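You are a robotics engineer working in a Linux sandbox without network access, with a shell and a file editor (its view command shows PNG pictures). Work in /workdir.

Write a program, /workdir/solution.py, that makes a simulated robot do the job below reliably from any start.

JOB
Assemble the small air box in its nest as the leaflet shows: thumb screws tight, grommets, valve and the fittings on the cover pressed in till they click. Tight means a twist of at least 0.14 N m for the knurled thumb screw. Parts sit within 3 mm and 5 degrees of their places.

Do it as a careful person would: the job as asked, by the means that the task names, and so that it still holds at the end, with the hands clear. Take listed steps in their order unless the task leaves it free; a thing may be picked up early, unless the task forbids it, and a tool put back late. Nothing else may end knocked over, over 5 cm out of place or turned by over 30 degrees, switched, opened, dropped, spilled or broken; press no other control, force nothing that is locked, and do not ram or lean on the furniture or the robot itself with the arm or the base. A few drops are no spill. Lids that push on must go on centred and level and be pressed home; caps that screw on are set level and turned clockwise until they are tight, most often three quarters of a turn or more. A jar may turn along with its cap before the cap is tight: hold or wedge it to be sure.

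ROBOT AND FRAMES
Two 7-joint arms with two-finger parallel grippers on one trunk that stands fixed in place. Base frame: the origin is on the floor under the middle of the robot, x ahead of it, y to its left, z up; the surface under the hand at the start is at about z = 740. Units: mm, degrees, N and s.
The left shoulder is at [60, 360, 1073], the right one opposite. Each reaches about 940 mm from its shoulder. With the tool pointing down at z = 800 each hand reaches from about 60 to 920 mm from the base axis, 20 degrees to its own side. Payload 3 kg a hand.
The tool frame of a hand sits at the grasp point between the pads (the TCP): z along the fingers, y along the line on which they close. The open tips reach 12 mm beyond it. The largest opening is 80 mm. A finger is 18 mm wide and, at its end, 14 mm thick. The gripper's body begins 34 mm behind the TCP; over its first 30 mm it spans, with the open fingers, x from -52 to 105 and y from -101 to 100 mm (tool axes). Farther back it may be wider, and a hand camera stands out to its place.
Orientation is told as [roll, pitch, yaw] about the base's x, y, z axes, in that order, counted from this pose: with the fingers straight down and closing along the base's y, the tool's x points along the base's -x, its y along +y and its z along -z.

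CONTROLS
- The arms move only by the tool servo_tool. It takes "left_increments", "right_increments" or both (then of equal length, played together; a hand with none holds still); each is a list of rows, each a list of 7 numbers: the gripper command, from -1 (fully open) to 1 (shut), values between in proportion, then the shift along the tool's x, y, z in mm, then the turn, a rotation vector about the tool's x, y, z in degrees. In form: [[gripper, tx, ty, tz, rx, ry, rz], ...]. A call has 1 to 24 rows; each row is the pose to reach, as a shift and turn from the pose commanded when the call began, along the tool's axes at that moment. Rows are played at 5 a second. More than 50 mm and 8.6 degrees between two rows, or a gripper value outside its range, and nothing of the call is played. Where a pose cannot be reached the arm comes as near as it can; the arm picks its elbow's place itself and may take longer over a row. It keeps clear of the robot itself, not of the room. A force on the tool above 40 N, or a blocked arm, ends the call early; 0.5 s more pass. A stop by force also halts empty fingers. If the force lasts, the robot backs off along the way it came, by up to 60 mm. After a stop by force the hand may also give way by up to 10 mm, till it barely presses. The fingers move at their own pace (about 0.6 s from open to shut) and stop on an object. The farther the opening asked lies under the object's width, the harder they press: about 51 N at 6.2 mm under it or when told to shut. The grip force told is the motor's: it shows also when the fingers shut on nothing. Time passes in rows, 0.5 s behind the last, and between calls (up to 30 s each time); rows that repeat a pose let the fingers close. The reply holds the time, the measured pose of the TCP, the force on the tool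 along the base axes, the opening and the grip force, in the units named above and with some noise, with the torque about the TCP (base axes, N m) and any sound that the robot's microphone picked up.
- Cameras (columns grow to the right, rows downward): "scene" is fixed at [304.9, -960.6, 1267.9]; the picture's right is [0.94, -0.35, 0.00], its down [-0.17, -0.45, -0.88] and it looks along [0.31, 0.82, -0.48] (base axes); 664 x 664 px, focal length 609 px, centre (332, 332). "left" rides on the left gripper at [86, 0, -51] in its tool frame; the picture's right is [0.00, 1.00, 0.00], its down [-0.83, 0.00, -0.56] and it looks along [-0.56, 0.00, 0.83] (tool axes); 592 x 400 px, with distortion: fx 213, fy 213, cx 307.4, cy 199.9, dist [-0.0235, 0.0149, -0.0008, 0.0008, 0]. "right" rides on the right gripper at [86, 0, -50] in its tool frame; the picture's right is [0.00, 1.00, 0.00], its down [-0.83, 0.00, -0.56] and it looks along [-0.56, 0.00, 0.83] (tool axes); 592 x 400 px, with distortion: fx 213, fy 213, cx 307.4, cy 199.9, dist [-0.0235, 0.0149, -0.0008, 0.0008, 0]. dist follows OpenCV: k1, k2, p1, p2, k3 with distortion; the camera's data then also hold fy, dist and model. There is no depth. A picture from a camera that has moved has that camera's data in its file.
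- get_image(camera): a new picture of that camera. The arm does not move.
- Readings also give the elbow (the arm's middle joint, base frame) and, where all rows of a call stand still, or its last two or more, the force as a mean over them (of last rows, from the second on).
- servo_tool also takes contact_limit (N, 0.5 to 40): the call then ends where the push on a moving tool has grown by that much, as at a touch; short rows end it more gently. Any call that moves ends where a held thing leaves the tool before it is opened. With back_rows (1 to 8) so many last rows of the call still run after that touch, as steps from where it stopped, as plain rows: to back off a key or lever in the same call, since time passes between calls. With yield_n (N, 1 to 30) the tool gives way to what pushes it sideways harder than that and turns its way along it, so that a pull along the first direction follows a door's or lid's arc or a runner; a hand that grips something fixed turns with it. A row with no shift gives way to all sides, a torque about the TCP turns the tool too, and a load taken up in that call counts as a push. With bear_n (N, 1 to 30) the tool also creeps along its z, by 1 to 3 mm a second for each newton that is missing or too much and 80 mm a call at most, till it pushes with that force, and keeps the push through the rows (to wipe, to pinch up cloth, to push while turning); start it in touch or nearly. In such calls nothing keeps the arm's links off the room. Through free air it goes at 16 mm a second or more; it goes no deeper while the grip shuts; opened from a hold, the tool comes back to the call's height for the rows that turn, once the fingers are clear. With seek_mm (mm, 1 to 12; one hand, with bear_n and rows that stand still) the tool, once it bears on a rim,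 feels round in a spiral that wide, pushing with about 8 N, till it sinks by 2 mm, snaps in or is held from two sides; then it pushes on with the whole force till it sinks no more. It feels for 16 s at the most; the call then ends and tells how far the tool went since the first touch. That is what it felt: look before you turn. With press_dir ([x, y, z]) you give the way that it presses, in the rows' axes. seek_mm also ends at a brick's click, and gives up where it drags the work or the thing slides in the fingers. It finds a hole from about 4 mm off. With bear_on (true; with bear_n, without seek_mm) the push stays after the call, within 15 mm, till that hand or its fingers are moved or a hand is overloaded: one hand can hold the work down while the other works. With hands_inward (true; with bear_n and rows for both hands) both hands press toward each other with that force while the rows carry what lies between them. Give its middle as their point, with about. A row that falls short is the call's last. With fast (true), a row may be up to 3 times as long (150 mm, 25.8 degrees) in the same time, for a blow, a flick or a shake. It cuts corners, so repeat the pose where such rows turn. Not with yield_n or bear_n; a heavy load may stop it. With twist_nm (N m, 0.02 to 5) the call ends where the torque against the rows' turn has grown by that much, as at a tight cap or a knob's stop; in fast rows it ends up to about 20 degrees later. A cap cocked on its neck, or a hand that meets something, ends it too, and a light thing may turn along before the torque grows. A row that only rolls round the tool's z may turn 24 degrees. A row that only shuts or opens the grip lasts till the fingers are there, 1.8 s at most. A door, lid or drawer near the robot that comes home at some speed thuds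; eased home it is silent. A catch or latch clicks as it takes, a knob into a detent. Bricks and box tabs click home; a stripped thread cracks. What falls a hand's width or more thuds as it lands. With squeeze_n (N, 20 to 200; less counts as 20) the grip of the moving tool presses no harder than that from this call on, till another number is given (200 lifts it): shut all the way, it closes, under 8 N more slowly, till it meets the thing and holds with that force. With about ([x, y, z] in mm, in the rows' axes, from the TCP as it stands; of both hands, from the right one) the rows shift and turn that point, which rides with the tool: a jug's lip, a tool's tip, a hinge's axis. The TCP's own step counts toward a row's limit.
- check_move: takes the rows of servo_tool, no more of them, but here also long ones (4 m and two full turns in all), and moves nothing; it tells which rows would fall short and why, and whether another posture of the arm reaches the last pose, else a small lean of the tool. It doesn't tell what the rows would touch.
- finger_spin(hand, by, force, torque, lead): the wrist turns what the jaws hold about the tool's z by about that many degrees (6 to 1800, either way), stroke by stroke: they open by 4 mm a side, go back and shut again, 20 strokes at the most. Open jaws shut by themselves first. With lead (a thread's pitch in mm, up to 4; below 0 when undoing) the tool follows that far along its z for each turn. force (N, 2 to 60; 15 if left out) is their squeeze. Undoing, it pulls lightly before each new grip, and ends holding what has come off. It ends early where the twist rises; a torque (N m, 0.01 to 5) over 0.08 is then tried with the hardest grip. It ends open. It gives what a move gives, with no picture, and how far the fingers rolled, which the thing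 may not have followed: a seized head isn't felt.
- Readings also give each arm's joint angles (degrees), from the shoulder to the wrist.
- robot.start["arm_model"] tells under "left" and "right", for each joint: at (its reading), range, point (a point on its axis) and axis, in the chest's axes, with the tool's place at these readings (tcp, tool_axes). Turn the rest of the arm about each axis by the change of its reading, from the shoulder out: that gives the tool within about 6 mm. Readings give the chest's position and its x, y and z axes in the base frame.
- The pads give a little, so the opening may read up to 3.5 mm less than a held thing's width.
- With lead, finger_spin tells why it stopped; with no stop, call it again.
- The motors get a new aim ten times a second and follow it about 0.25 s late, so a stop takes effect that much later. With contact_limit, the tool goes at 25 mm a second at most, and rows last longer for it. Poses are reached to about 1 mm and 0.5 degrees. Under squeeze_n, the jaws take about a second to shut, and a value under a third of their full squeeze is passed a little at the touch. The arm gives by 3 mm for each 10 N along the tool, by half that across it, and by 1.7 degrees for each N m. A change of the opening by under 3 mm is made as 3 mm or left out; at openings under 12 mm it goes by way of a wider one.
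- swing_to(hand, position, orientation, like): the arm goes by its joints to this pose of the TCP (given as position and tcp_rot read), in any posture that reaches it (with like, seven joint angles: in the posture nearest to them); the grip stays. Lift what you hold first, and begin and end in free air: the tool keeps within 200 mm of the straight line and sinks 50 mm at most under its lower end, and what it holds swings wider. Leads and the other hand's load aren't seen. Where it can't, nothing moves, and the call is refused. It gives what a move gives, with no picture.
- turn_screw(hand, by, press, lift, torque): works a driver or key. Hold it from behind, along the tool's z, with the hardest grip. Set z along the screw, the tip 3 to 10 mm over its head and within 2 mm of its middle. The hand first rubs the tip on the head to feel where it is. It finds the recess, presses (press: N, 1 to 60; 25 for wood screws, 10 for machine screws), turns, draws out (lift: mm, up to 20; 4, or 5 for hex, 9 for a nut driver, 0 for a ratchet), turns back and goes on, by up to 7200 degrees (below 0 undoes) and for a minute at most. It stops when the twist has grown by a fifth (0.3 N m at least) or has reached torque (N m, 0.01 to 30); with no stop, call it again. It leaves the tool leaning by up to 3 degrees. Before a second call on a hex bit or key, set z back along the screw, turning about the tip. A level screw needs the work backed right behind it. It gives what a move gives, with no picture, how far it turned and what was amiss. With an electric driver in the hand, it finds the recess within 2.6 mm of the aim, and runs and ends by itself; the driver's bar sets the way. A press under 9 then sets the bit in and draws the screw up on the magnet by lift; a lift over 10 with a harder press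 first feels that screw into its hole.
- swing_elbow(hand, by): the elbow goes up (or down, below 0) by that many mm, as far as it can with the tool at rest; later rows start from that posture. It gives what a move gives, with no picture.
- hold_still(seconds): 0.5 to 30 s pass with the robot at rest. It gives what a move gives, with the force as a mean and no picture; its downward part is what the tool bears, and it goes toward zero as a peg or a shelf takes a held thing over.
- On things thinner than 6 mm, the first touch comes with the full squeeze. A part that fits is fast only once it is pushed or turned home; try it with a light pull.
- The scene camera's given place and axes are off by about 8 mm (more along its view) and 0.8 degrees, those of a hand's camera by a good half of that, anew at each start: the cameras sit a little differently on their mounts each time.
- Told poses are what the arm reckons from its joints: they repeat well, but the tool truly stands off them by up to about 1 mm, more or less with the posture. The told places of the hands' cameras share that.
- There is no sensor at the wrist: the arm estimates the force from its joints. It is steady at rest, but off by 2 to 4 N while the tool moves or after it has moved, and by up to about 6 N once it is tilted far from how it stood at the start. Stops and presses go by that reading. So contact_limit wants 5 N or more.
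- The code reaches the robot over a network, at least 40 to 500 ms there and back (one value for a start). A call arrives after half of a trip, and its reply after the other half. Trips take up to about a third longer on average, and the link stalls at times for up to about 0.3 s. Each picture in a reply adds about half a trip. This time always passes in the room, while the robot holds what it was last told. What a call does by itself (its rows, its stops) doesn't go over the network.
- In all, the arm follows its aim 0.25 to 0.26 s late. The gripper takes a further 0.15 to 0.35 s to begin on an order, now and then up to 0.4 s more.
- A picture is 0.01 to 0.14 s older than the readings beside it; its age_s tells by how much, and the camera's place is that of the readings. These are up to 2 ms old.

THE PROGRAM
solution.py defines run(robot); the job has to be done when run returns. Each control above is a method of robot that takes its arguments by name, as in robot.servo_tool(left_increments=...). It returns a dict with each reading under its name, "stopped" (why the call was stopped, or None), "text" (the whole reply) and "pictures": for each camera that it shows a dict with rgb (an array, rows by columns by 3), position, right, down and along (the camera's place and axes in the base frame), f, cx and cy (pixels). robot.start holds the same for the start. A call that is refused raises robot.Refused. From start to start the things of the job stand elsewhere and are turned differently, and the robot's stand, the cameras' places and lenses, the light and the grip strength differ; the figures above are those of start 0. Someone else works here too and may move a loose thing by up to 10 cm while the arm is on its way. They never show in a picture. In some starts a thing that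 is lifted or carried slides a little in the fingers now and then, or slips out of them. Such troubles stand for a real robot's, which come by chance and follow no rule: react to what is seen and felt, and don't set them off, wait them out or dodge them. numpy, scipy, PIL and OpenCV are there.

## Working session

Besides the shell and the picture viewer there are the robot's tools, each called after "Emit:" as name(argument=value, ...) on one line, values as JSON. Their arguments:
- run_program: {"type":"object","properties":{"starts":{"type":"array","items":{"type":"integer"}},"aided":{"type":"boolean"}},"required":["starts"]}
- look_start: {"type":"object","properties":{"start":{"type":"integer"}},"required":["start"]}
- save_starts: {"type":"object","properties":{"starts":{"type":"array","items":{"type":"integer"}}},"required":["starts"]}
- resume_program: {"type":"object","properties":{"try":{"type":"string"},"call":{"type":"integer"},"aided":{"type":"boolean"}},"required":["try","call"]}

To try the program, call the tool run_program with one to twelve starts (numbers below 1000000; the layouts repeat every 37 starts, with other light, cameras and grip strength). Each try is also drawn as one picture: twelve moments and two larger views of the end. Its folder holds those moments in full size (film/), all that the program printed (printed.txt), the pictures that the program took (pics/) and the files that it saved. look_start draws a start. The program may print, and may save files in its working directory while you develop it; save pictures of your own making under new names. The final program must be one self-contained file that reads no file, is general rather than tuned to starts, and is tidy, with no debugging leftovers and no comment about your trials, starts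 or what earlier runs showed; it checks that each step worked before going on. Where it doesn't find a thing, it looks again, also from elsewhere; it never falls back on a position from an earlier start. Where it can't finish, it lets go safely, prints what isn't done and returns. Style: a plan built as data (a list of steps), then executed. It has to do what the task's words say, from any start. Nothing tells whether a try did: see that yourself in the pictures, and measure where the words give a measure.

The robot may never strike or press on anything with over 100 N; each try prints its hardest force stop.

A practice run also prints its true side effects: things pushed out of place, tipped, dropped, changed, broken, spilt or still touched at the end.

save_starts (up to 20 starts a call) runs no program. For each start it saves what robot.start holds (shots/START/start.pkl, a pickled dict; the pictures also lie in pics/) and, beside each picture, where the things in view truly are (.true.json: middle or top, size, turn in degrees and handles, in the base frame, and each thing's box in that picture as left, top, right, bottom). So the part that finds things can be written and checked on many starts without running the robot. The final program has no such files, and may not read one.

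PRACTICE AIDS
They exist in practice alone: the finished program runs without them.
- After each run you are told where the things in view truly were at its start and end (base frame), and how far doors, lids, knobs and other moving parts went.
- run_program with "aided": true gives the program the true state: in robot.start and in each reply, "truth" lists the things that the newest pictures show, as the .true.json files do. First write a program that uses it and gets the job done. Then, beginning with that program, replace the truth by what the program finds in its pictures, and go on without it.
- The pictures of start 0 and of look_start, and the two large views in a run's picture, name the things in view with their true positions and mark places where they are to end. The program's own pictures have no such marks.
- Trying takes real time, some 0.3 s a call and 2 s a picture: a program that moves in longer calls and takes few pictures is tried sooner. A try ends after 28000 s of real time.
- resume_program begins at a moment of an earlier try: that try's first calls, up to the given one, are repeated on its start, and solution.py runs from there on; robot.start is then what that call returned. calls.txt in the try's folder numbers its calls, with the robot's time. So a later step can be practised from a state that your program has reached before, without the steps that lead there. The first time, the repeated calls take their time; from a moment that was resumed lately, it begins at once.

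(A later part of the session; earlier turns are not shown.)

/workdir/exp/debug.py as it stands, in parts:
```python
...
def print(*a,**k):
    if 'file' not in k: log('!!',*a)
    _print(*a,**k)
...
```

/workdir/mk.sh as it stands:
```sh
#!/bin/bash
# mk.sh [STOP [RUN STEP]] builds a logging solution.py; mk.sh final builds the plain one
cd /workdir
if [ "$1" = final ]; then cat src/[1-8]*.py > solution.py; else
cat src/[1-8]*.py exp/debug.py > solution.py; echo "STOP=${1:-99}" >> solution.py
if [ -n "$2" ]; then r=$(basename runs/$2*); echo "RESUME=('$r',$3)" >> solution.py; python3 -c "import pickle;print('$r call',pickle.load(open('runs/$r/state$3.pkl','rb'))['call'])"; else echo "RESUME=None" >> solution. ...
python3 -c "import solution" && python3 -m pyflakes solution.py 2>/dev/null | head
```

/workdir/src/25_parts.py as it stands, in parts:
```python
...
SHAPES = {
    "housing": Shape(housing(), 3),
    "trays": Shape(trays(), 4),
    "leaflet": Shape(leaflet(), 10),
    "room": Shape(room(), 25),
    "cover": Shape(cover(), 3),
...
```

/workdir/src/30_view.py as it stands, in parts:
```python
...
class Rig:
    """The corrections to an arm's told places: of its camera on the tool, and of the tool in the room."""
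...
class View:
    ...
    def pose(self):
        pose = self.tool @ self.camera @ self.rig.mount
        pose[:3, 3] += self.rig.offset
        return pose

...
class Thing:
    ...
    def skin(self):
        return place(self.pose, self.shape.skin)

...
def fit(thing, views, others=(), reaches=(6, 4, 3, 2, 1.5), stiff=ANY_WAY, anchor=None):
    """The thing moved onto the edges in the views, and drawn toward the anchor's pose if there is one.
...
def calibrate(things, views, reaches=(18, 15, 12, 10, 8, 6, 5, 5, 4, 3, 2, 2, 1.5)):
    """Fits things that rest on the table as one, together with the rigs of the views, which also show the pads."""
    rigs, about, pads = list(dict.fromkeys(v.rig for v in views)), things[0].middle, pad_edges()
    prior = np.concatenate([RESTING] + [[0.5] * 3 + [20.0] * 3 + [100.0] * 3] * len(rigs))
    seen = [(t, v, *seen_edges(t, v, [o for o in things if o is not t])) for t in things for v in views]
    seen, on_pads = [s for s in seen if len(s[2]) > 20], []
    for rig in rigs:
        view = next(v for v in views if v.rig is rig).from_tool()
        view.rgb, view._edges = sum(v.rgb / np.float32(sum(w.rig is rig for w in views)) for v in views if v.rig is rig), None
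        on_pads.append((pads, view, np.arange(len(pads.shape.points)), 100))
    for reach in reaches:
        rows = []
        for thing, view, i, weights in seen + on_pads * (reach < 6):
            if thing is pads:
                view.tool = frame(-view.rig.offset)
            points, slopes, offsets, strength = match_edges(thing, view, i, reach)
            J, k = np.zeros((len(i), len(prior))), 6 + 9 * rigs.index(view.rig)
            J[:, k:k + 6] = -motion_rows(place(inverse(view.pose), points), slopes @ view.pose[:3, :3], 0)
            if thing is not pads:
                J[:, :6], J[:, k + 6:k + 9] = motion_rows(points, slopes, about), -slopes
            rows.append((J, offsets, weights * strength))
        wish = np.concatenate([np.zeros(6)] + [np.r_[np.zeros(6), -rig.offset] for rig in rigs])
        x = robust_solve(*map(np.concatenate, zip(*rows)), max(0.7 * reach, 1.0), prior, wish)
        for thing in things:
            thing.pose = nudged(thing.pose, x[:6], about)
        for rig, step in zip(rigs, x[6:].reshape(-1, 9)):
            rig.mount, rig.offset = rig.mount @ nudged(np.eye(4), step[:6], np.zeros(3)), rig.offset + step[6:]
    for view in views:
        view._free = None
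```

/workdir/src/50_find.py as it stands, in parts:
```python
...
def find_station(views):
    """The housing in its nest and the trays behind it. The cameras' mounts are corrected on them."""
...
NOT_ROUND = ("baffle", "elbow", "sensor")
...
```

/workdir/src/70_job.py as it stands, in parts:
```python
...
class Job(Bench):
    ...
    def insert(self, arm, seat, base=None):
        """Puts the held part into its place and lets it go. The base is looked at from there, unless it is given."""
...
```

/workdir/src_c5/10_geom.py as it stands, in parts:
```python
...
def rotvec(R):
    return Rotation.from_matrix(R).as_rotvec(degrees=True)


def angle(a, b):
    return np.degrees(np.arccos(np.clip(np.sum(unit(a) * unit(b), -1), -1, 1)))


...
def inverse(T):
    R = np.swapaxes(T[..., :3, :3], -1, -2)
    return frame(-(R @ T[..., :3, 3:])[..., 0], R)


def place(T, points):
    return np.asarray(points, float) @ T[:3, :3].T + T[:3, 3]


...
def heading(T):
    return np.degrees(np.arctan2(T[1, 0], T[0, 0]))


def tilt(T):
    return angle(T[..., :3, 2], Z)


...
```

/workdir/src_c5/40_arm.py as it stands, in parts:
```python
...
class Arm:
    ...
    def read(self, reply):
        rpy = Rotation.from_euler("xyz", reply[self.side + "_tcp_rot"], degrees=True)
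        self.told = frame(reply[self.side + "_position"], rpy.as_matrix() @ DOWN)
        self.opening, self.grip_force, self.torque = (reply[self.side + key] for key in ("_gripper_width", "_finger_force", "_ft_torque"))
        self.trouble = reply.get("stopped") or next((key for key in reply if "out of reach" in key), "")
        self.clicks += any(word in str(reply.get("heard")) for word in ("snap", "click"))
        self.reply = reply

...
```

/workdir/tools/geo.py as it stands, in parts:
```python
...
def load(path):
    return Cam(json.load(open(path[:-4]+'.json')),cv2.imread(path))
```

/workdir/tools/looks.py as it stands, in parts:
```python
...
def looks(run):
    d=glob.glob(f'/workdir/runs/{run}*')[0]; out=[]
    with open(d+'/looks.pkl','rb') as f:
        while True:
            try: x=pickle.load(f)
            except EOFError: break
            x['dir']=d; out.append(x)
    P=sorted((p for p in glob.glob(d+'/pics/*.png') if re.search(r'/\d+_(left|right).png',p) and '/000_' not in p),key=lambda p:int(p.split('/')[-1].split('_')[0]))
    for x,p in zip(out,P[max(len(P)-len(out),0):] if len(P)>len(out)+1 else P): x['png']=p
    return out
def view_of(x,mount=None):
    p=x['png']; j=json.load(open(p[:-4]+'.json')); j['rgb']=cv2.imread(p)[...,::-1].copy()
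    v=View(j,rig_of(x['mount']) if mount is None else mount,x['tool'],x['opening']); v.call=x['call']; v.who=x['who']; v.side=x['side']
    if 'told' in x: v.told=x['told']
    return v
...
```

```bash
cd /workdir
cat src/50_find.py
```

```text
# ------------------------------------------------------------- finding things

# A colour: red, green and blue as shares of the largest, their tolerance, and the range of the largest.
COLOURS = {
    "blue": ((0.36, 0.54, 1), 0.27, 0.0, 2.0),
    "black": ((1, 1, 1), 0.3, 0.0, 0.68),
    "orange": ((1, 0.5, 0.3), 0.22, 0.2, 2.0),
    "red": ((1, 0.33, 0.28), 0.24, 0.15, 2.0),
    "yellow": ((1, 0.78, 0.36), 0.27, 0.15, 2.0),
    "green": ((0.35, 1, 0.5), 0.38, 0.1, 2.0),
    "rubber": ((0.95, 0.95, 1), 0.3, 0.0, 0.72),
    "grey": ((0.93, 0.95, 1), 0.36, 0.0, 2.0),
}
BENCH = (260, 1040, -680, 680)      # where things may lie: the least and greatest x and y


def has_colour(colours, name):
    hue, tolerance, darkest, lightest = COLOURS[name]
    r, g, b = np.moveaxis(colours, -1, 0)
    value = np.maximum(np.maximum(r, g), b)
    miss = sum(((channel + 0.05) / (value + 0.05) - share) ** 2 for channel, share in zip((r, g, b), hue))
    return (miss < tolerance ** 2) & (value >= darkest) & (value <= lightest)


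def lattice(box, heights, step):
    return np.stack(np.meshgrid(np.arange(box[0], box[1], step), np.arange(box[2], box[3], step), heights,
                                indexing="ij"), -1).astype("f4")


def vote(views, points, test):
    """For each point, the share of the views near it in which test(view, pixels) gives 1; -1 abstains."""
    shape, points = points.shape[:-1], points.reshape(-1, 3)
    yes, asked = np.zeros(len(points)), np.full(len(points), 0.25)
    for view in views:
        distance = np.linalg.norm(points - view.eye.astype("f4"), axis=1)
        i = np.flatnonzero(distance < 380)
        uv = view.project(points[i])
        shown = sample(view.free, uv, cv2.INTER_NEAREST) > 0
        i, answers = i[shown], test(view, uv[shown])
        yes[i] += (answers > 0) * (200 / distance[i]) ** 2
        asked[i] += (answers >= 0) * (200 / distance[i]) ** 2
    return (yes / asked).reshape(shape)


def peaks(values, size, least):
    """The indices of the local maxima, the highest first."""
    at = np.argwhere((values == ndimage.maximum_filter(values, size)) & (values > least))
    return at[np.argsort(-values[tuple(at.T)])]


def nearest_views(thing, views, count=6, others=()):
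    """The views that show a thing best."""
    def worth(view):
        points = skin[view.shows(skin)]
        for other in others:
            points = points[~other.hides(points, view.eye)]
        return (len(points) / len(skin)) ** 0.5 / np.linalg.norm(view.eye - thing.middle)

    skin = thing.skin[::len(thing.shape.skin) // 40]
    worths = {view: worth(view) for view in views if np.linalg.norm(view.eye - thing.middle) < 420}
    return [v for v in sorted(worths, key=worths.get, reverse=True)[:count] if worths[v] > 0.3 * max(worths.values())]


LARGE = {"housing": ("black", 50), "cover": ("black", 10), "grid": ("black", 5), "filter": ("orange", 20)}


def flat_guesses(kind, views, box=BENCH, step=3.5):
    """Poses at which a large thing, flat on the table, would cover a patch of its colour."""
    colour, height = LARGE[kind]
    shape, points = SHAPES[kind], lattice(box, [TABLE + height], step)
    seen = vote(views, points, lambda view, uv: has_colour(view.colours(uv), colour))[..., 0].astype("f4")
    half, yaws, match = int(shape.radius / step) + 5, np.arange(0, 180, 4.0), []
    for yaw in yaws:
        cells = np.round(shape.skin[shape.skin_colours == ""] @ turn(Z, yaw).T / step).astype(int) + half
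        inside = np.zeros((2 * half + 1,) * 2, "u1")
        inside[cells[:, 0], cells[:, 1]] = 1
        around = cv2.dilate(inside, np.ones((7, 7), "u1")) - inside
        match.append(cv2.filter2D(seen, -1, inside / inside.sum() - around / around.sum(), borderType=cv2.BORDER_CONSTANT))
    return [flat(*points[i, j, 0, :2], TABLE, yaws[np.argmax([m[i, j] for m in match])] + flip)
            for i, j in peaks(np.max(match, 0), 21, 0.05)[:4] for flip in (0, 180)]


def find_large(kind, views, others):
    guesses = [Thing(kind, SHAPES[kind], pose) for pose in flat_guesses(kind, views)]
    return max((fit(t, nearest_views(t, views, 4), others, (9, 7, 5, 4, 3, 2), RESTING) for t in guesses),
               key=lambda t: t.score, default=None)


def find_station(views):
    """The housing in its nest and the trays behind it. The cameras' mounts are corrected on them."""
    def blue_behind(pose):
        return vote(views, place(pose, SHAPES["trays"].skin[::9]), lambda v, uv: has_colour(v.colours(uv), "blue")).mean()

    pose = max(flat_guesses("housing", views), key=blue_behind, default=np.eye(4))
    station = [Thing(kind, SHAPES[kind], pose) for kind in ("housing", "trays")]
    if blue_behind(pose) < 0.2:
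        return station
    near = [v for v in views if np.linalg.norm(station[1].skin[::9] - v.eye, axis=1).min() < 270
            or np.linalg.norm(station[0].middle - v.eye) < 270]
    calibrate(station, near)
    return [fit(t, nearest_views(t, near, 8), station, (2, 1.5), RESTING) for t in station]


def find_leaflet(views, station):
    """The leaflet, which stands behind the trays."""
    guess = Thing("leaflet", SHAPES["leaflet"], station @ flat(0, 240, 0))
    near = [v for v in views if np.linalg.norm(v.eye - place(guess.pose, 40 * Z)) < 330]
    near = sorted(near, key=lambda v: -len(seen_edges(guess, v)[0]))[:6]
    return max((fit(guess.at(guess.pose @ flat(x, y, 0)), near, (), (8, 6, 4, 3, 2, 1.5), RESTING)
                for x in range(-28, 29, 7) for y in range(-12, 13, 6)), key=lambda t: t.score)


SCENERY = ("leaflet", "room")
SMALL = {"cap": "red", "valve": "red", "bung": "yellow", "bush": "yellow", "elbow": "green", "straightener": "grey",
         "grommet": "rubber", "screw": "grey", "baffle": "grey", "sensor": "grey"}
LIKELY, SURE = 0.3, {"grommet": 0.58, "screw": 0.42, "sensor": 0.4}       # scores at which a part is believed, and beyond doubt
NOT_ROUND = ("baffle", "elbow", "sensor")
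LYING = {"screw": (75, 90), "bush": (80, 90), "grommet": (67, 90), "bung": (62, 98)}       # the tilts at which a part rests on its side, if not only at 90


def covered(view, things, colour=None):
    """Where the things' pieces (those of one colour, if given) lie in the picture."""
    mask = np.zeros(view.rgb.shape[:2], "u1")
    for thing in things:
        for piece in (p for p in thing.shape.solids if colour is None or (p.colour or "") == colour):
            points = place(thing.pose, piece.wire)
            ahead = (points - view.eye) @ view.pose[:3, 2] > 5
            if ahead.any():
                cv2.fillConvexPoly(mask, cv2.convexHull(np.round(view.project(points[ahead])).astype("i4")), 1)
    return mask


def strange(view, known):
    """1 where the picture shows neither the bare table nor a known thing, 0 where it does, -1 where it can't tell."""
    def morph(mask, how, size):
        return cv2.morphologyEx(mask.astype("u1"), how, cv2.getStructuringElement(cv2.MORPH_ELLIPSE, (size, size))) > 0

    colours, edges = view.colours(), view.edges()
    blue, bright = has_colour(colours, "blue"), ~has_colour(colours, "grey")
    trays = covered(view, [t for t in known if t.kind == "trays"])
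    plain = covered(view, [t for t in known if t.kind in ("housing", "cover", "grid", *SCENERY)], "")
    rest = covered(view, [t for t in known if t.kind not in ("trays", "housing", "cover", "grid", *SCENERY)]) \
        | covered(view, known, "card")
    sharp = (np.hypot(edges[..., 0], edges[..., 1]) > 0.035) & ~morph(trays | plain | rest, cv2.MORPH_DILATE, 9)
    dark = has_colour(colours, "rubber") & morph(sharp, cv2.MORPH_DILATE, 11)
    odd = np.where(trays, ~blue, bright | dark | morph(sharp, cv2.MORPH_CLOSE, 11))
    odd = morph(odd & ~(blue & morph(trays, cv2.MORPH_DILATE, 7)), cv2.MORPH_OPEN, 5)
    hidden = morph(plain, cv2.MORPH_DILATE, 3) & ~(bright & odd) | morph(rest, cv2.MORPH_DILATE, 5)
    return np.where(hidden, -1, odd).astype("i2")


def spots(kind, points, weights):
    """The middles of the places where the weights gather, the fullest first."""
    reach, weights = min(SHAPES[kind].radius, 40), weights.copy()
    cells = ((points[:, :2] - points[:, :2].min(0, initial=1e9)) / 3 + 0.5).astype(int)
    while weights.sum() > 1:
        mass = np.zeros(cells.max(0) + 1, "f4")
        np.maximum.at(mass, tuple(cells.T), weights)
        mass = cv2.GaussianBlur(mass, (0, 0), reach / 9, borderType=cv2.BORDER_CONSTANT)[tuple(cells.T)]
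        if mass.max() < 0.04:
            return
        middle = points[np.argmax(mass)]
        share = weights * (1 - np.sum((points - middle)[:, :2] ** 2, 1) / reach ** 2).clip(1e-9)
        yield share @ points / share.sum()
        weights[np.linalg.norm((points - middle)[:, :2], axis=1) < 0.7 * reach] = 0


def sphere(count):
    k = np.arange(count) + 0.5
    return turn(Z, 137.508 * k) @ turn(Y, np.degrees(np.arccos(1 - 2 * k / count)))


@functools.cache
def turns_of(kind):
    """Ways in which a part may lie, the upright one first, and the weights of its edges as seen from all round."""
    shape, yaws = SHAPES[kind], turn(Z, np.arange(0, 360, 6 if kind == "baffle" else 22.5))
    if kind == "baffle":
        turns = np.concatenate([yaws[:30], yaws @ turn(Y, 80)])
    elif kind in NOT_ROUND:
        turns = np.concatenate([yaws, (sphere(44)[:, None] @ yaws).reshape(-1, 3, 3)])
    else:
        tilts = (10, 20) if kind in ("cap", "straightener") else LYING.get(kind, [90])
        turns = np.concatenate([[np.eye(3), turn(Y, 180)], sphere(70), *(turn(Z, np.arange(0, 360, 12)) @ turn(Y, a) for a in tilts)])
    eyes = sphere(200)[:, :, 2]
    weights = np.zeros((len(eyes), len(shape.points)), "f4")
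    for row, eye in zip(weights, eyes):
        i, silhouette = shape.outline(shape.middle + 200 * eye)
        row[i] = shape.lengths[i] * np.where(silhouette, 1.0, 0.6)
    return turns, eyes, weights


def guesses_near(kind, centre, floor, views):
    """Poses near a point, between the table and a floor, that put a part's edges on the views' edges; the best first."""
    shape, (turns, eyes, table) = SHAPES[kind], turns_of(kind)
    wide, middle = 3 * round(min(0.45 * shape.radius, 18) / 3), shape.skin.mean(0)
    offsets = (shape.points - middle) @ np.swapaxes(turns, 1, 2)
    tangents = shape.tangents @ np.swapaxes(turns, 1, 2)
    bottom = floor - 21 if floor > TABLE + 21 else TABLE - 2
    shifts = lattice((-wide, wide + 1) * 2, np.arange(bottom + 5, floor + 30, 3) - centre[2], 3).reshape(-1, 3)
    lowest = centre[2] + shifts[:, 2] + offsets[..., 2].min(1)[:, None]
    possible = (lowest > bottom) & (lowest < floor + 3)
    shifts, possible = shifts[possible.any(0)], possible[:, possible.any(0)]
    hits, total = np.zeros(possible.shape, "f4"), np.full((len(turns), 1), 15.0)
    for view in views:
        weights = table[np.argmax((view.eye - centre) @ turns @ eyes.T, axis=1)]
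        h, i = np.nonzero(weights)
        uv = view.project(centre + offsets[h, i])
        along = view.project(centre + offsets[h, i] + 0.1 * tangents[h, i]) - uv
        slant = np.round(np.arctan2(along[:, 0], -along[:, 1]) * 8 / np.pi).astype(int) % 8
        moves = np.round(view.project(centre + shifts) - view.project(centre)).astype(int)
        low, high = np.floor(uv.min(0)) + moves.min(0), np.ceil(uv.max(0)) + moves.max(0) + 1
        if (high - low).max() > 500:
            continue
        contrast = view.edges(np.dstack(np.meshgrid(*map(np.arange, low, high))))
        size = np.hypot(contrast[..., :1], contrast[..., 1:])
        contrast = cv2.GaussianBlur(contrast * size / (size ** 2 + FAINT ** 2), (0, 0), 0.9)
        strength = contrast @ np.array([(np.cos(a), np.sin(a)) for a in np.arange(8) * np.pi / 4], "f4").T
        strides = 8 * np.array([1, strength.shape[1]])
        cells, cell = np.unique(np.round(uv - low).astype(int) @ strides + slant, return_inverse=True)
        moves, move = np.unique(moves @ strides, return_inverse=True)
        template = sparse.csr_matrix((weights[h, i], (h, cell)), (len(turns), len(cells)))
        strength = np.maximum(strength, 0.5 * strength)
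        hits += np.hstack([template @ strength.take(cells[:, None] + moves[k:k + 32]) for k in range(0, len(moves), 32)])[:, move]
        total += weights.sum(1, keepdims=True)
    merits, guesses = possible * hits / total, []
    worth = merits.max(1) * total[:, 0] ** 0.2
    while len(guesses) < 5 and worth.max() > 0:
        h = np.argmax(worth * (turns[:, 2, 2] > 0.999) if not guesses else worth)
        guesses.append(Thing(kind, shape, frame(centre + shifts[np.argmax(merits[h])] - turns[h] @ middle, turns[h]), merits[h].max()))
        worth[(angle(turns[:, :, 2], turns[h, :, 2]) < 25) & ((kind not in NOT_ROUND) | (angle(turns[:, :, 0], turns[h, :, 0]) < 25))] = 0
    return [t for t in guesses if t.score > max(0.7 * merits.max(), 0.1)]


def guesses_in_holes(kind, centre, others):
    """The part standing in a hole near a point, as deep as it goes."""
    shape = SHAPES[kind]
    for other, hole in ((t, h) for t in others if t.kind == "trays" for h in t.shape.holes):
        at = hole.high.mean(0)
        if np.linalg.norm((place(other.pose, at) - centre)[:2]) < 0.5 * shape.radius + 5:
            for yaw in (0, 90, 180, 270) if kind in NOT_ROUND else (0,):
                poses = (flat(*at[:2], z, yaw) for z in np.arange(2, at[2] - 4))
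                for pose in itertools.islice((T for T in poses if not other.shape.blocks(place(T, shape.skin), 0.5).any()), 1):
                    yield Thing(kind, shape, other.pose @ pose)


def judged(thing, views, others, relief):
    """The thing, its score lowered if little of it shows, if its colour is wrong, or if it couldn't lie so."""
    right = seen = 0
    for view in views:
        points, normals = thing.skin[::3], thing.shape.skin_normals[::3] @ thing.pose[:3, :3].T
        keep = (np.sum(normals * unit(view.eye - points), 1) > 0.3) & view.shows(points)
        for other in others:
            keep[keep] = ~other.hides(points[keep], view.eye)
        colours, own = view.colours(view.project(points[keep])), thing.shape.skin_colours[::3][keep]
        right += np.where(own == "blue", has_colour(colours, "blue"), has_colour(colours, SMALL[thing.kind])).sum()
        seen += keep.sum()
    sunk = np.any([thing.skin[:, 2] < TABLE - 2.5] + [o.shape.blocks(place(inverse(o.pose), thing.skin), 2) for o in others], 0)
    afloat = np.min(thing.skin[:, 2] - relief.at(thing.skin, 2))
    colour, shown = right / (seen + 1), seen / max(len(views), 1) / len(thing.shape.skin[::3])
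    thing.score *= min(1, colour / 0.65) * min(1, shown / 0.16) ** 0.5 * np.exp(-8 * sunk.mean() - max(afloat - 3, 0) / 15)
    return thing


def at_rest(thing, views, others, relief):
    """The thing in a nearby pose in which it could rest on a level floor, if the views bear that out."""
    axis, found = thing.pose[:3, 2], [thing]
    for lean in (a for a in (0, 180, *LYING.get(thing.kind, [90])) if abs(a - tilt(thing.pose)) < 18):
        across = unit(np.cross(Z, axis + 1e-6 * X))
        rest = thing.at(twisted(thing.pose, turn(across, lean - tilt(thing.pose)), thing.middle))
        drop = np.min(rest.skin[:, 2] - relief.at(rest.skin))
        for aside in (0, -3, 3) if thing.kind in ("screw", "bush") and 0 < lean < 180 else (0,):
            guess = rest.at(shifted(rest.pose, aside * across - drop * Z * (abs(drop) < 4)))
            found.append(judged(fit(guess, views, others, (3, 2, 2, 1.5), RESTING if abs(drop) < 4 else LEVEL),
                                views, others, relief))
    return max(found, key=lambda t: t.score * (0.88 if t is thing else 1))


def best_near(kind, centre, views, known, relief):
    """A part's best pose near a point."""
    probe = Thing(kind, SHAPES[kind], frame(centre - SHAPES[kind].middle + 6 * Z))
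    others = [t for t in known if np.linalg.norm(t.middle - centre) < t.shape.radius + 50]
    views = nearest_views(probe, views, 6, others)
    guesses = guesses_near(kind, centre, min(relief.at(centre, 12), centre[2] + 8), views[:4])
    found = [fit(t, views, others, (4, 3, 2, 1.5)) for t in guesses] \
        + [fit(t, views, others, (2, 1.5), LEVEL) for t in guesses_in_holes(kind, centre, others)]
    best = max((judged(t, views, others, relief) for t in found), key=lambda t: t.score, default=probe)
    return at_rest(best, views, others, relief) if best.score > 0.2 else best


def find_small(wanted, views, known, box, refuted=()):
    """The small parts in a region, but for the refuted ones; wanted tells how many of each kind there are at most."""
    def mark(view, uv):
        return sample(marks[view], uv, cv2.INTER_NEAREST)

    def coloured(view, uv):
        return np.where(mark(view, uv) > 0, has_colour(view.colours(uv), SMALL[kind]), mark(view, uv))

    relief, points = Relief(known), lattice(box, [7, 13, 20, 45], 3.0)
    points[..., 2] += relief.at(points) * (1, 1, 1, 0) + (0, 0, 0, TABLE)      # the last is for a screw on its tip
    points = points[(points[..., 2] > relief.at(points)) & (Relief(t for t in known if t.kind in SCENERY).at(points) == TABLE)]
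    marks, found = {view: strange(view, known) for view in views}, []
    points = points[vote(views, points, mark) > 0.3]
    for kind in (k for k in SMALL if wanted.get(k)):
        tries = wanted[kind] + (8 if kind in ("sensor", "baffle", "elbow") else 20)
        guesses, best = [], []
        for centre in itertools.islice(spots(kind, points, vote(views, points, coloured) ** 3 * np.where(points[:, 2] == TABLE + 45, 3 * (kind == "screw"), 1)), tries):
            guesses.append(best_near(kind, centre, views, known + found, relief))
            best = []
            for thing in sorted(guesses, key=lambda t: -t.score):
                if thing.score > LIKELY and all(np.linalg.norm(t.middle - thing.middle) > 11 for t in found + best + [t for t in refuted if t.kind == kind]):
                    best.append(thing)
            if sum(t.score > SURE.get(kind, 0.5) for t in best) >= wanted[kind]:
                break
        for thing in best[:wanted[kind]]:
            found.append(thing)
            points = points[thing.shape.depth(place(inverse(thing.pose), points)) < -7]
    return found
```

```bash
cd /workdir && cat > tools/cal.py <<'E'
from looks import *
def survey_views(run):
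    L=looks(run); n=max(i for i,x in enumerate(L) if len(x['things'])<=5)+1
    M={'left':Rig(),'right':Rig()}; V=[view_of(x,M[x['side']]) for x in L[:n]]; first=sum(not x['things'] for x in L[:n])
    return V,M,first,L
def show(tag,station,M,V):
    s=[np.mean([fit(station[0],[v],station,(1.5,),np.full(6,1e9)).score for v in V if v.side==k and np.linalg.norm(station[0].middle-v.eye)<270] or [0]) for k in M]
    print(tag,'H',station[0].pose[:2,3],'%.1f'%heading(station[0].pose),*[f'{k[0]} {m.mount[:3,3]} {rotvec(m.mount[:3,:3])} {m.offset} s{x:.2f}' for (k,m),x in zip(M.items(),s)])
if __name__=='__main__':
  np.set_printoptions(precision=1)
  for run in sys.argv[1:]:
    V,M,first,L=survey_views(run)
    station=find_station(V[:first]); show(run+' 1',station,M,V)
    near=[v for v in V if np.linalg.norm(station[1].skin[::9] - v.eye, axis=1).min() < 270 or np.linalg.norm(station[0].middle - v.eye) < 270]
    print('   near',Counter(v.side for v in near))
    for k in range(3): calibrate(station,near); show('   2',station,M,V)
E
export OMP_NUM_THREADS=1 OPENBLAS_NUM_THREADS=1; (python3 tools/cal.py 027_start5 027_start7 > /tmp/o1 &  python3 tools/cal.py 027_start16 027_start0 > /tmp/o2; wait); cat /tmp/o1 /tmp/o2
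```

```text
027_start5 1 H [616.9 -12.6] -90.1 l [0. 0. 0.] [0. 0. 0.] [0. 0. 0.] s0.07 r [-9.9  3.5  6.8] [-0.6 -0.9 -0.6] [ 0.  -0.   0.2] s0.38
   near Counter({'right': 16, 'left': 7})
   2 H [610.4   0.6] -90.0 l [-0.6  1.6  0.9] [ 1.5 -0.8 -0.1] [-0.4 -0.3 -2.4] s0.37 r [ 2.5 -2.7  4.5] [-0.6 -0.8 -0.6] [0.4 0.3 0.1] s0.60
   2 H [610.2   0.3] -90.0 l [-4.6 -4.1  1.1] [ 0.5  0.1 -0. ] [-0.2  0.1 -0.1] s0.62 r [ 2.5 -2.6  4.5] [-0.6 -0.8 -0.6] [ 0.2 -0.1  0.1] s0.60
   2 H [610.2   0.3] -90.0 l [-4.6 -4.1  1.1] [ 0.5  0.1 -0. ] [-0.2  0.1 -0.1] s0.62 r [ 2.5 -2.6  4.5] [-0.6 -0.8 -0.6] [ 0.2 -0.1  0.1] s0.60
027_start7 1 H [545.5 -58.8] -90.0 l [0. 0. 0.] [0. 0. 0.] [0. 0. 0.] s0.11 r [ -9.3 -15.1  -7.2] [-0.   0.  -0.1] [0.  0.  0.3] s0.37
   near Counter({'right': 16, 'left': 8})
   2 H [558.5 -51.2] -90.0 l [-3.7 -2.6 -0.9] [-0.5 -0.1  0.4] [-1.6 -1.1  0.6] s0.58 r [-3.  -5.6 -2.8] [-0.2  0.  -0. ] [1.6 1.1 0.9] s0.44
   2 H [560.  -50.1] -90.0 l [-3.7 -2.6 -0.9] [-0.5 -0.1  0.4] [-0.2 -0.1  0.6] s0.57 r [-0.9 -1.6 -2.7] [-0.  0. -0.] [0.2 0.1 0.1] s0.65
   2 H [560.  -50.1] -90.0 l [-3.7 -2.6 -0.9] [-0.5 -0.1  0.4] [-0.2 -0.1  0.6] s0.57 r [-0.9 -1.6 -2.7] [-0.  0. -0.] [0.2 0.1 0.1] s0.65
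027_start16 1 H [600.5  84.1] -90.0 l [0. 0. 0.] [0. 0. 0.] [0. 0. 0.] s0.15 r [-18.1 -11.4  -4.3] [0.6 0.6 0.4] [-0.  -0.  -0.7] s0.32
   near Counter({'right': 16, 'left': 7})
   2 H [608.2  97.9] -90.1 l [-6.5  5.7 -2.7] [-0.   0.2 -0.1] [-1.  -1.2  0.1] s0.68 r [-4.9 -6.8 -0.7] [0.4 0.5 0.5] [1.  1.2 0.8] s0.41
   2 H [609.8  99.4] -90.1 l [-6.5  5.6 -2.7] [-0.1  0.2 -0.1] [ 0.5  0.1 -0. ] s0.70 r [-2.5 -2.3 -0.9] [0.6 0.5 0.5] [-0.5 -0.1 -0.3] s0.67
   2 H [609.8  99.4] -90.1 l [-6.5  5.6 -2.7] [-0.1  0.2 -0.1] [ 0.5  0.1 -0. ] s0.70 r [-2.5 -2.3 -0.9] [0.6 0.5 0.5] [-0.5 -0.1 -0.3] s0.67
027_start0 1 H [617.4 -50.4] -90.0 l [0. 0. 0.] [0. 0. 0.] [0. 0. 0.] s0.17 r [ 1.3 10.4 -3.7] [-0.1 -0.5  0. ] [ 0.  -0.   1.3] s0.41
   near Counter({'right': 16, 'left': 8})
   2 H [610.5 -49.6] -90.0 l [-2.1 -0.  -2.3] [0.1 0.1 0.2] [-0.5 -0.3 -0.3] s0.61 r [ 1.3  4.3 -7.9] [ 0.  -0.4  0.1] [ 0.5  0.3 -0.2] s0.60
   2 H [610.4 -49.6] -90.0 l [-2.1 -0.  -2.3] [0.1 0.1 0.3] [-0.5 -0.3 -0.2] s0.62 r [ 1.3  4.3 -7.9] [ 0.  -0.4  0.1] [ 0.5  0.3 -0.2] s0.60
   2 H [610.4 -49.6] -90.0 l [-2.1 -0.  -2.3] [0.1 0.1 0.3] [-0.5 -0.3 -0.2] s0.62 r [ 1.3  4.3 -7.9] [ 0.  -0.4  0.1] [ 0.5  0.3 -0.2] s0.60
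```

```bash
cd /workdir && cp -r src src_c6 && python3 - <<'E'
p='src/30_view.py'; s=open(p).read()
s=s.replace("[[0.5] * 3 + [20.0] * 3 + [100.0] * 3] * len(rigs)","[[15.0] * 3 + [300.0] * 3 + [150.0] * 3] * len(rigs)")
s=s.replace("[np.r_[np.zeros(6), -rig.offset] for rig in rigs]","[-np.r_[rig.mount[:3, 3], rotvec(rig.mount[:3, :3]), rig.offset] for rig in rigs]")
open(p,'w').write(s)
E
export OMP_NUM_THREADS=1 OPENBLAS_NUM_THREADS=1; time (python3 tools/cal.py 027_start5 027_start7 027_start3 027_start9 > /tmp/o1 &  python3 tools/cal.py 027_start16 027_start0 027_start31 027_start1 > /tmp/o2; wait); cat /tmp/o1 /tmp/o2 | grep -v near
```

```text
027_start5 1 H [610.   0.] -90.1 l [0. 0. 0.] [0. 0. 0.] [0. 0. 0.] s0.14 r [ 2.7 -2.7  4.7] [-0.5 -0.9 -0.6] [ 0.  -0.   0.4] s0.59
   2 H [610.2   0.3] -90.0 l [-4.6 -4.1  1.1] [ 0.5  0.1 -0. ] [-0.2  0.1 -0.2] s0.62 r [ 2.5 -2.6  4.5] [-0.6 -0.8 -0.6] [ 0.2 -0.1  0. ] s0.60
   2 H [610.2   0.3] -90.0 l [-4.6 -4.1  1.1] [ 0.5  0.1 -0. ] [-0.2  0.1 -0.2] s0.62 r [ 2.5 -2.6  4.5] [-0.6 -0.8 -0.6] [ 0.2 -0.1  0. ] s0.60
   2 H [610.2   0.3] -90.0 l [-4.6 -4.1  1.1] [ 0.5  0.1 -0. ] [-0.2  0.1 -0.2] s0.62 r [ 2.5 -2.6  4.5] [-0.6 -0.8 -0.6] [ 0.2 -0.1  0. ] s0.60
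027_start7 1 H [560.  -50.3] -90.0 l [0. 0. 0.] [0. 0. 0.] [0. 0. 0.] s0.20 r [-0.9 -1.5 -2.6] [-0.  0. -0.] [-0.  -0.   0.2] s0.65
   2 H [560.  -50.1] -90.0 l [-3.7 -2.6 -0.9] [-0.5 -0.1  0.4] [-0.2 -0.1  0.6] s0.57 r [-0.9 -1.5 -2.7] [-0.  0. -0.] [0.2 0.1 0.1] s0.65
   2 H [560.  -50.1] -90.0 l [-3.7 -2.6 -0.9] [-0.5 -0.1  0.4] [-0.2 -0.1  0.6] s0.57 r [-0.9 -1.5 -2.7] [-0.  0. -0.] [0.2 0.1 0.1] s0.65
   2 H [560.  -50.1] -90.0 l [-3.7 -2.6 -0.9] [-0.5 -0.1  0.4] [-0.2 -0.1  0.6] s0.57 r [-0.9 -1.5 -2.7] [-0.  0. -0.] [0.2 0.1 0.1] s0.65
027_start3 1 H [614.5 102.5] -90.0 l [0. 0. 0.] [0. 0. 0.] [0. 0. 0.] s0.13 r [ 0.   3.2 -8.4] [-0.3  0.2 -0.5] [-0.  -0.  -0.1] s0.42
   2 H [609.5 100.1] -90.0 l [-0.6  4.7 -6.6] [ 0.2 -0.1  0.4] [-0.   0.2  0.2] s0.57 r [-2.7 -0.7 -9.9] [-0.1  0.3 -0.5] [ 0.  -0.2  0.1] s0.64
   2 H [609.5 100.1] -90.0 l [-0.6  4.7 -6.6] [ 0.2 -0.1  0.4] [-0.   0.2  0.2] s0.57 r [-2.7 -0.7 -9.9] [-0.1  0.3 -0.5] [ 0.  -0.2  0.1] s0.64
   2 H [609.5 100.1] -90.0 l [-0.6  4.7 -6.6] [ 0.2 -0.1  0.4] [-0.   0.2  0.2] s0.58 r [-2.7 -0.7 -9.9] [-0.1  0.3 -0.5] [ 0.  -0.2  0.1] s0.64
027_start9 1 H [553.4 -50.5] -90.0 l [0. 0. 0.] [0. 0. 0.] [0. 0. 0.] s0.19 r [-1.7  0.2  2.2] [-0.2  0.4 -0.4] [ 0.  -0.  -1.3] s0.38
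   2 H [559.7 -50.5] -90.0 l [-0.9 -4.7  3.9] [-0.4  0.2 -0. ] [0.  0.1 0.2] s0.60 r [-1.7  5.6  5.8] [-0.2  0.4 -0.3] [-0.  -0.1 -0.1] s0.63
   2 H [559.7 -50.5] -90.0 l [-0.9 -4.7  3.9] [-0.4  0.2 -0. ] [0.  0.1 0.2] s0.60 r [-1.7  5.6  5.8] [-0.2  0.4 -0.3] [-0.  -0.1 -0.1] s0.63
   2 H [559.7 -50.5] -90.0 l [-0.9 -4.7  3.9] [-0.4  0.2 -0. ] [0.  0.1 0.2] s0.60 r [-1.7  5.6  5.8] [-0.2  0.4 -0.3] [-0.  -0.1 -0.1] s0.63
027_start16 1 H [613.9 101.8] -90.0 l [0. 0. 0.] [0. 0. 0.] [0. 0. 0.] s0.13 r [-0.3 -0.4  3.1] [0.5 0.6 0.4] [-0.   0.   1.9] s0.34
   2 H [609.8  99.3] -90.1 l [-6.5  5.5 -2.7] [-0.1  0.2 -0.1] [ 0.5  0.1 -0.1] s0.71 r [-2.5 -2.2 -0.8] [0.6 0.5 0.5] [-0.5 -0.1 -0.4] s0.66
   2 H [609.8  99.3] -90.1 l [-6.4  5.5 -2.7] [-0.1  0.2 -0.1] [ 0.5  0.1 -0.1] s0.71 r [-2.5 -2.2 -0.9] [0.7 0.5 0.5] [-0.5 -0.1 -0.3] s0.66
   2 H [609.8  99.3] -90.1 l [-6.5  5.5 -2.7] [-0.1  0.2 -0.1] [ 0.5  0.1 -0.1] s0.71 r [-2.5 -2.2 -0.9] [0.7 0.5 0.5] [-0.5 -0.1 -0.3] s0.66
027_start0 1 H [610.4 -50.3] -90.0 l [0. 0. 0.] [0. 0. 0.] [0. 0. 0.] s0.34 r [ 1.3  4.2 -7.6] [-0.1 -0.5  0. ] [-0.  -0.  -0.2] s0.57
   2 H [610.4 -49.6] -90.0 l [-2.1 -0.  -2.3] [0.1 0.1 0.3] [-0.5 -0.3 -0.2] s0.62 r [ 1.3  4.2 -7.8] [ 0.  -0.4  0.1] [ 0.5  0.3 -0.2] s0.60
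   2 H [610.4 -49.6] -90.0 l [-2.1 -0.  -2.3] [0.1 0.  0.3] [-0.5 -0.3 -0.2] s0.62 r [ 1.3  4.2 -7.8] [ 0.  -0.4  0.1] [ 0.5  0.3 -0.2] s0.60
   2 H [610.4 -49.6] -90.0 l [-2.1 -0.  -2.3] [0.1 0.  0.3] [-0.5 -0.3 -0.2] s0.62 r [ 1.3  4.2 -7.8] [ 0.  -0.4  0.1] [ 0.5  0.3 -0.2] s0.60
027_start31 1 H [607. -43.] -89.9 l [0. 0. 0.] [0. 0. 0.] [0. 0. 0.] s0.12 r [ 2.1 -4.   5.9] [0.3 0.2 0. ] [ 0.   0.  -1.6] s0.37
   2 H [609.9 -50. ] -90.0 l [ 0.3 -1.5  7.5] [-0.3  0.3 -0. ] [-0.1  0.1  0.3] s0.55 r [-5.1 -2.   8.4] [0.3 0.3 0.1] [ 0.1 -0.1  0.1] s0.54
   2 H [609.9 -50. ] -90.0 l [ 0.3 -1.5  7.5] [-0.3  0.3 -0. ] [-0.1  0.1  0.3] s0.55 r [-5.1 -2.   8.4] [0.3 0.3 0.1] [ 0.1 -0.1  0.1] s0.54
   2 H [609.9 -50. ] -90.0 l [ 0.3 -1.5  7.5] [-0.3  0.3 -0. ] [-0.1  0.1  0.3] s0.55 r [-5.1 -2.   8.4] [0.3 0.3 0.1] [ 0.1 -0.1  0.1] s0.54
027_start1 1 H [613.9 101.8] -90.0 l [0. 0. 0.] [0. 0. 0.] [0. 0. 0.] s0.13 r [-0.3 -0.4  3.1] [0.5 0.6 0.4] [-0.   0.   1.9] s0.34
   2 H [609.8  99.3] -90.1 l [-6.5  5.5 -2.7] [-0.1  0.2 -0.1] [ 0.5  0.1 -0.1] s0.71 r [-2.5 -2.2 -0.8] [0.6 0.5 0.5] [-0.5 -0.1 -0.4] s0.66
   2 H [609.8  99.3] -90.1 l [-6.4  5.5 -2.7] [-0.1  0.2 -0.1] [ 0.5  0.1 -0.1] s0.71 r [-2.5 -2.2 -0.9] [0.7 0.5 0.5] [-0.5 -0.1 -0.3] s0.66
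   2 H [609.8  99.3] -90.1 l [-6.5  5.5 -2.7] [-0.1  0.2 -0.1] [ 0.5  0.1 -0.1] s0.71 r [-2.5 -2.2 -0.9] [0.7 0.5 0.5] [-0.5 -0.1 -0.3] s0.66
real	0m19.506s
user	0m37.987s
sys	0m0.366s
```

```bash
cd /workdir && sed -i "s|d=glob.glob(f'/workdir/runs/{run}\*')\[0\]|d=sorted(glob.glob(f'/workdir/runs/{run}*'))[0]|" tools/looks.py && sed -i 's|r=$(basename runs/$2\*)|r=$2|' mk.sh && cat > /tmp/a.py <<'E'
import sys; sys.path.insert(0,'/workdir/tools')
from dev import *
for k in ('elbow','sensor','bung','valve','cap','straightener'):
    out=[]
    for s in range(37):
        W=pickle.load(open(f'/workdir/v/small{s}.pkl','rb'))
        V=pickle.load(open(f'/workdir/v/large{s}.pkl','rb'))[1]; H=[T for kk,T in V if kk=='housing'][0]
        for x in W:
            if x[0]==k:
                t=Thing(k,SHAPES[k],x[1]); l=place(inverse(H),t.middle); out.append(f'{s}:({l[0]:.0f},{l[1]:.0f},{l[2]:.0f})t{tilt(t.pose):.0f}'+(f'x{angle(t.pose[:3,0],Z):.0f}' if k in NOT_ROUND and tilt(t.pose)>5 else ''))
    print(k,' '.join(out if k in NOT_ROUND else [o for o in out if not o.endswith('t0')]))
E
python3 /tmp/a.py; cat tools/plan.py tools/all.sh; grep -A12 "STEP 9 " runs/027_start1/log.txt | grep "seat ok\|released"
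```

```text
elbow 0:(359,275,7)t92x97 1:(342,282,8)t90x97 2:(422,115,8)t90x97 3:(246,185,20)t0 4:(336,241,8)t90x97 5:(310,232,8)t90x100 6:(246,185,20)t0 7:(246,185,20)t0 8:(317,233,8)t90x97 9:(384,234,8)t90x97 10:(245,185,20)t0 11:(363,81,7)t92x97 12:(464,7,8)t90x98 13:(486,142,8)t90x97 14:(246,185,20)t0 15:(465,1,8)t91x96 16:(246,185,20)t0 17:(210,36,8)t90x100 18:(246,185,20)t0 19:(472,151,8)t90x97 20:(526,85,7)t91x96 21:(402,104,8)t90x97 22:(513,124,9)t90x95 23:(483,133,7)t92x97 24:(423,109,7)t92x98 25:(340,330,8)t90x97 26:(300,319,8)t90x98 27:(349,339,9)t90x94 28:(367,295,8)t90x96 29:(522,45,8)t90x97 30:(304,254,8)t92x97 31:(429,309,7)t42x118 32:(222,93,10)t110x99 33:(378,299,7)t91x97 34:(257,303,8)t90x99 35:(324,244,8)t90x96 36:(332,229,8)t90x97
sensor 0:(198,176,15)t0 1:(463,53,9)t90x90 2:(354,57,10)t90x87 3:(198,176,15)t0 4:(256,95,9)t90x91 5:(198,176,15)t0 6:(29,-120,10)t90x87 7:(198,176,15)t0 8:(261,249,9)t90x92 9:(198,176,15)t0 10:(209,-44,9)t90x89 11:(390,302,9)t90x92 12:(198,176,15)t0 13:(241,244,9)t90x90 14:(318,258,9)t90x92 15:(199,175,15)t0 16:(199,176,15)t0 17:(198,176,15)t0 18:(42,67,36)t51x141 20:(156,205,12)t0 21:(247,-2,9)t90x89 22:(171,50,9)t90x90 23:(198,176,16)t0 24:(198,176,15)t0 25:(263,269,9)t90x92 26:(390,291,9)t90x91 27:(168,0,11)t112x86 28:(198,176,15)t0 29:(348,315,9)t90x90 30:(198,176,15)t0 31:(416,54,9)t90x91 32:(198,176,15)t0 33:(198,176,15)t0 34:(199,176,16)t0 35:(295,312,9)t90x90 36:(302,317,9)t90x92
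bung 1:(-123,104,10)t90 6:(262,245,10)t90 11:(404,267,11)t180 27:(204,80,9)t90
valve 1:(-251,109,8)t90 4:(-371,83,8)t90 5:(-317,108,11)t146 7:(155,141,9)t162 8:(-320,221,8)t90 9:(-294,38,8)t90 15:(-302,237,8)t90 16:(-345,88,8)t90 30:(-334,209,9)t180 31:(-234,133,9)t84
cap 6:(437,124,25)t34 7:(398,228,20)t9 8:(382,236,14)t7 10:(422,214,20)t16 22:(391,195,26)t1 28:(440,133,20)t13 30:(430,196,21)t18 35:(416,215,20)t17 36:(411,214,14)t180
straightener 6:(349,172,27)t1 7:(254,105,21)t34 14:(342,169,26)t2 23:(371,105,20)t31 27:(263,169,26)t1
from pin import *
for s in map(int,sys.argv[1:]):
    j=world(s); t0=time.process_time(); out=[]; H=j.things[0].pose
    j.search=lambda k:1/0
    for action,seat in PLAN:
        if action is not Job.fit_part: continue
        if not j.loose(seat.kind): out.append('none '+seat.kind); continue
        t,arm=j.choose(seat); tag=f'{seat.kind[:4]} {place(inverse(H),t.middle).round()} t{tilt(t.pose):.0f}: '; show=False
        for n in range(3):
            way=j.way(t,seat); tag+=str(dway(way))+' ;; '
            show|=not way or len(way)>2 or max(m.price for m in way)>6 or way[0].start.pinched
            if not way or not way[0].start.pinched: break
            t.pose=way[0].end.thing.pose
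        if show: out.append(tag)
        t.pose=j.seated(seat).pose; j.fitted.append(t)
    print(s,'%.0fs'%(time.process_time()-t0),' | '.join(out),flush=True)
export OMP_NUM_THREADS=1 OPENBLAS_NUM_THREADS=1; cd /workdir; (python3 $1 $(seq 0 2 36) > /tmp/o1 2>&1 &  python3 $1 $(seq 1 2 36) >/tmp/o2 2>&1; wait); cat /tmp/o1 /tmp/o2 | sort -n -s | tr -s ' '
[448 743s]   released at [ 1.1  0.8 45.7] tilt 0.5
[455 757s]   seat ok [0.9 1.2 0.5] tilt 0.1 yaw -180.0
```

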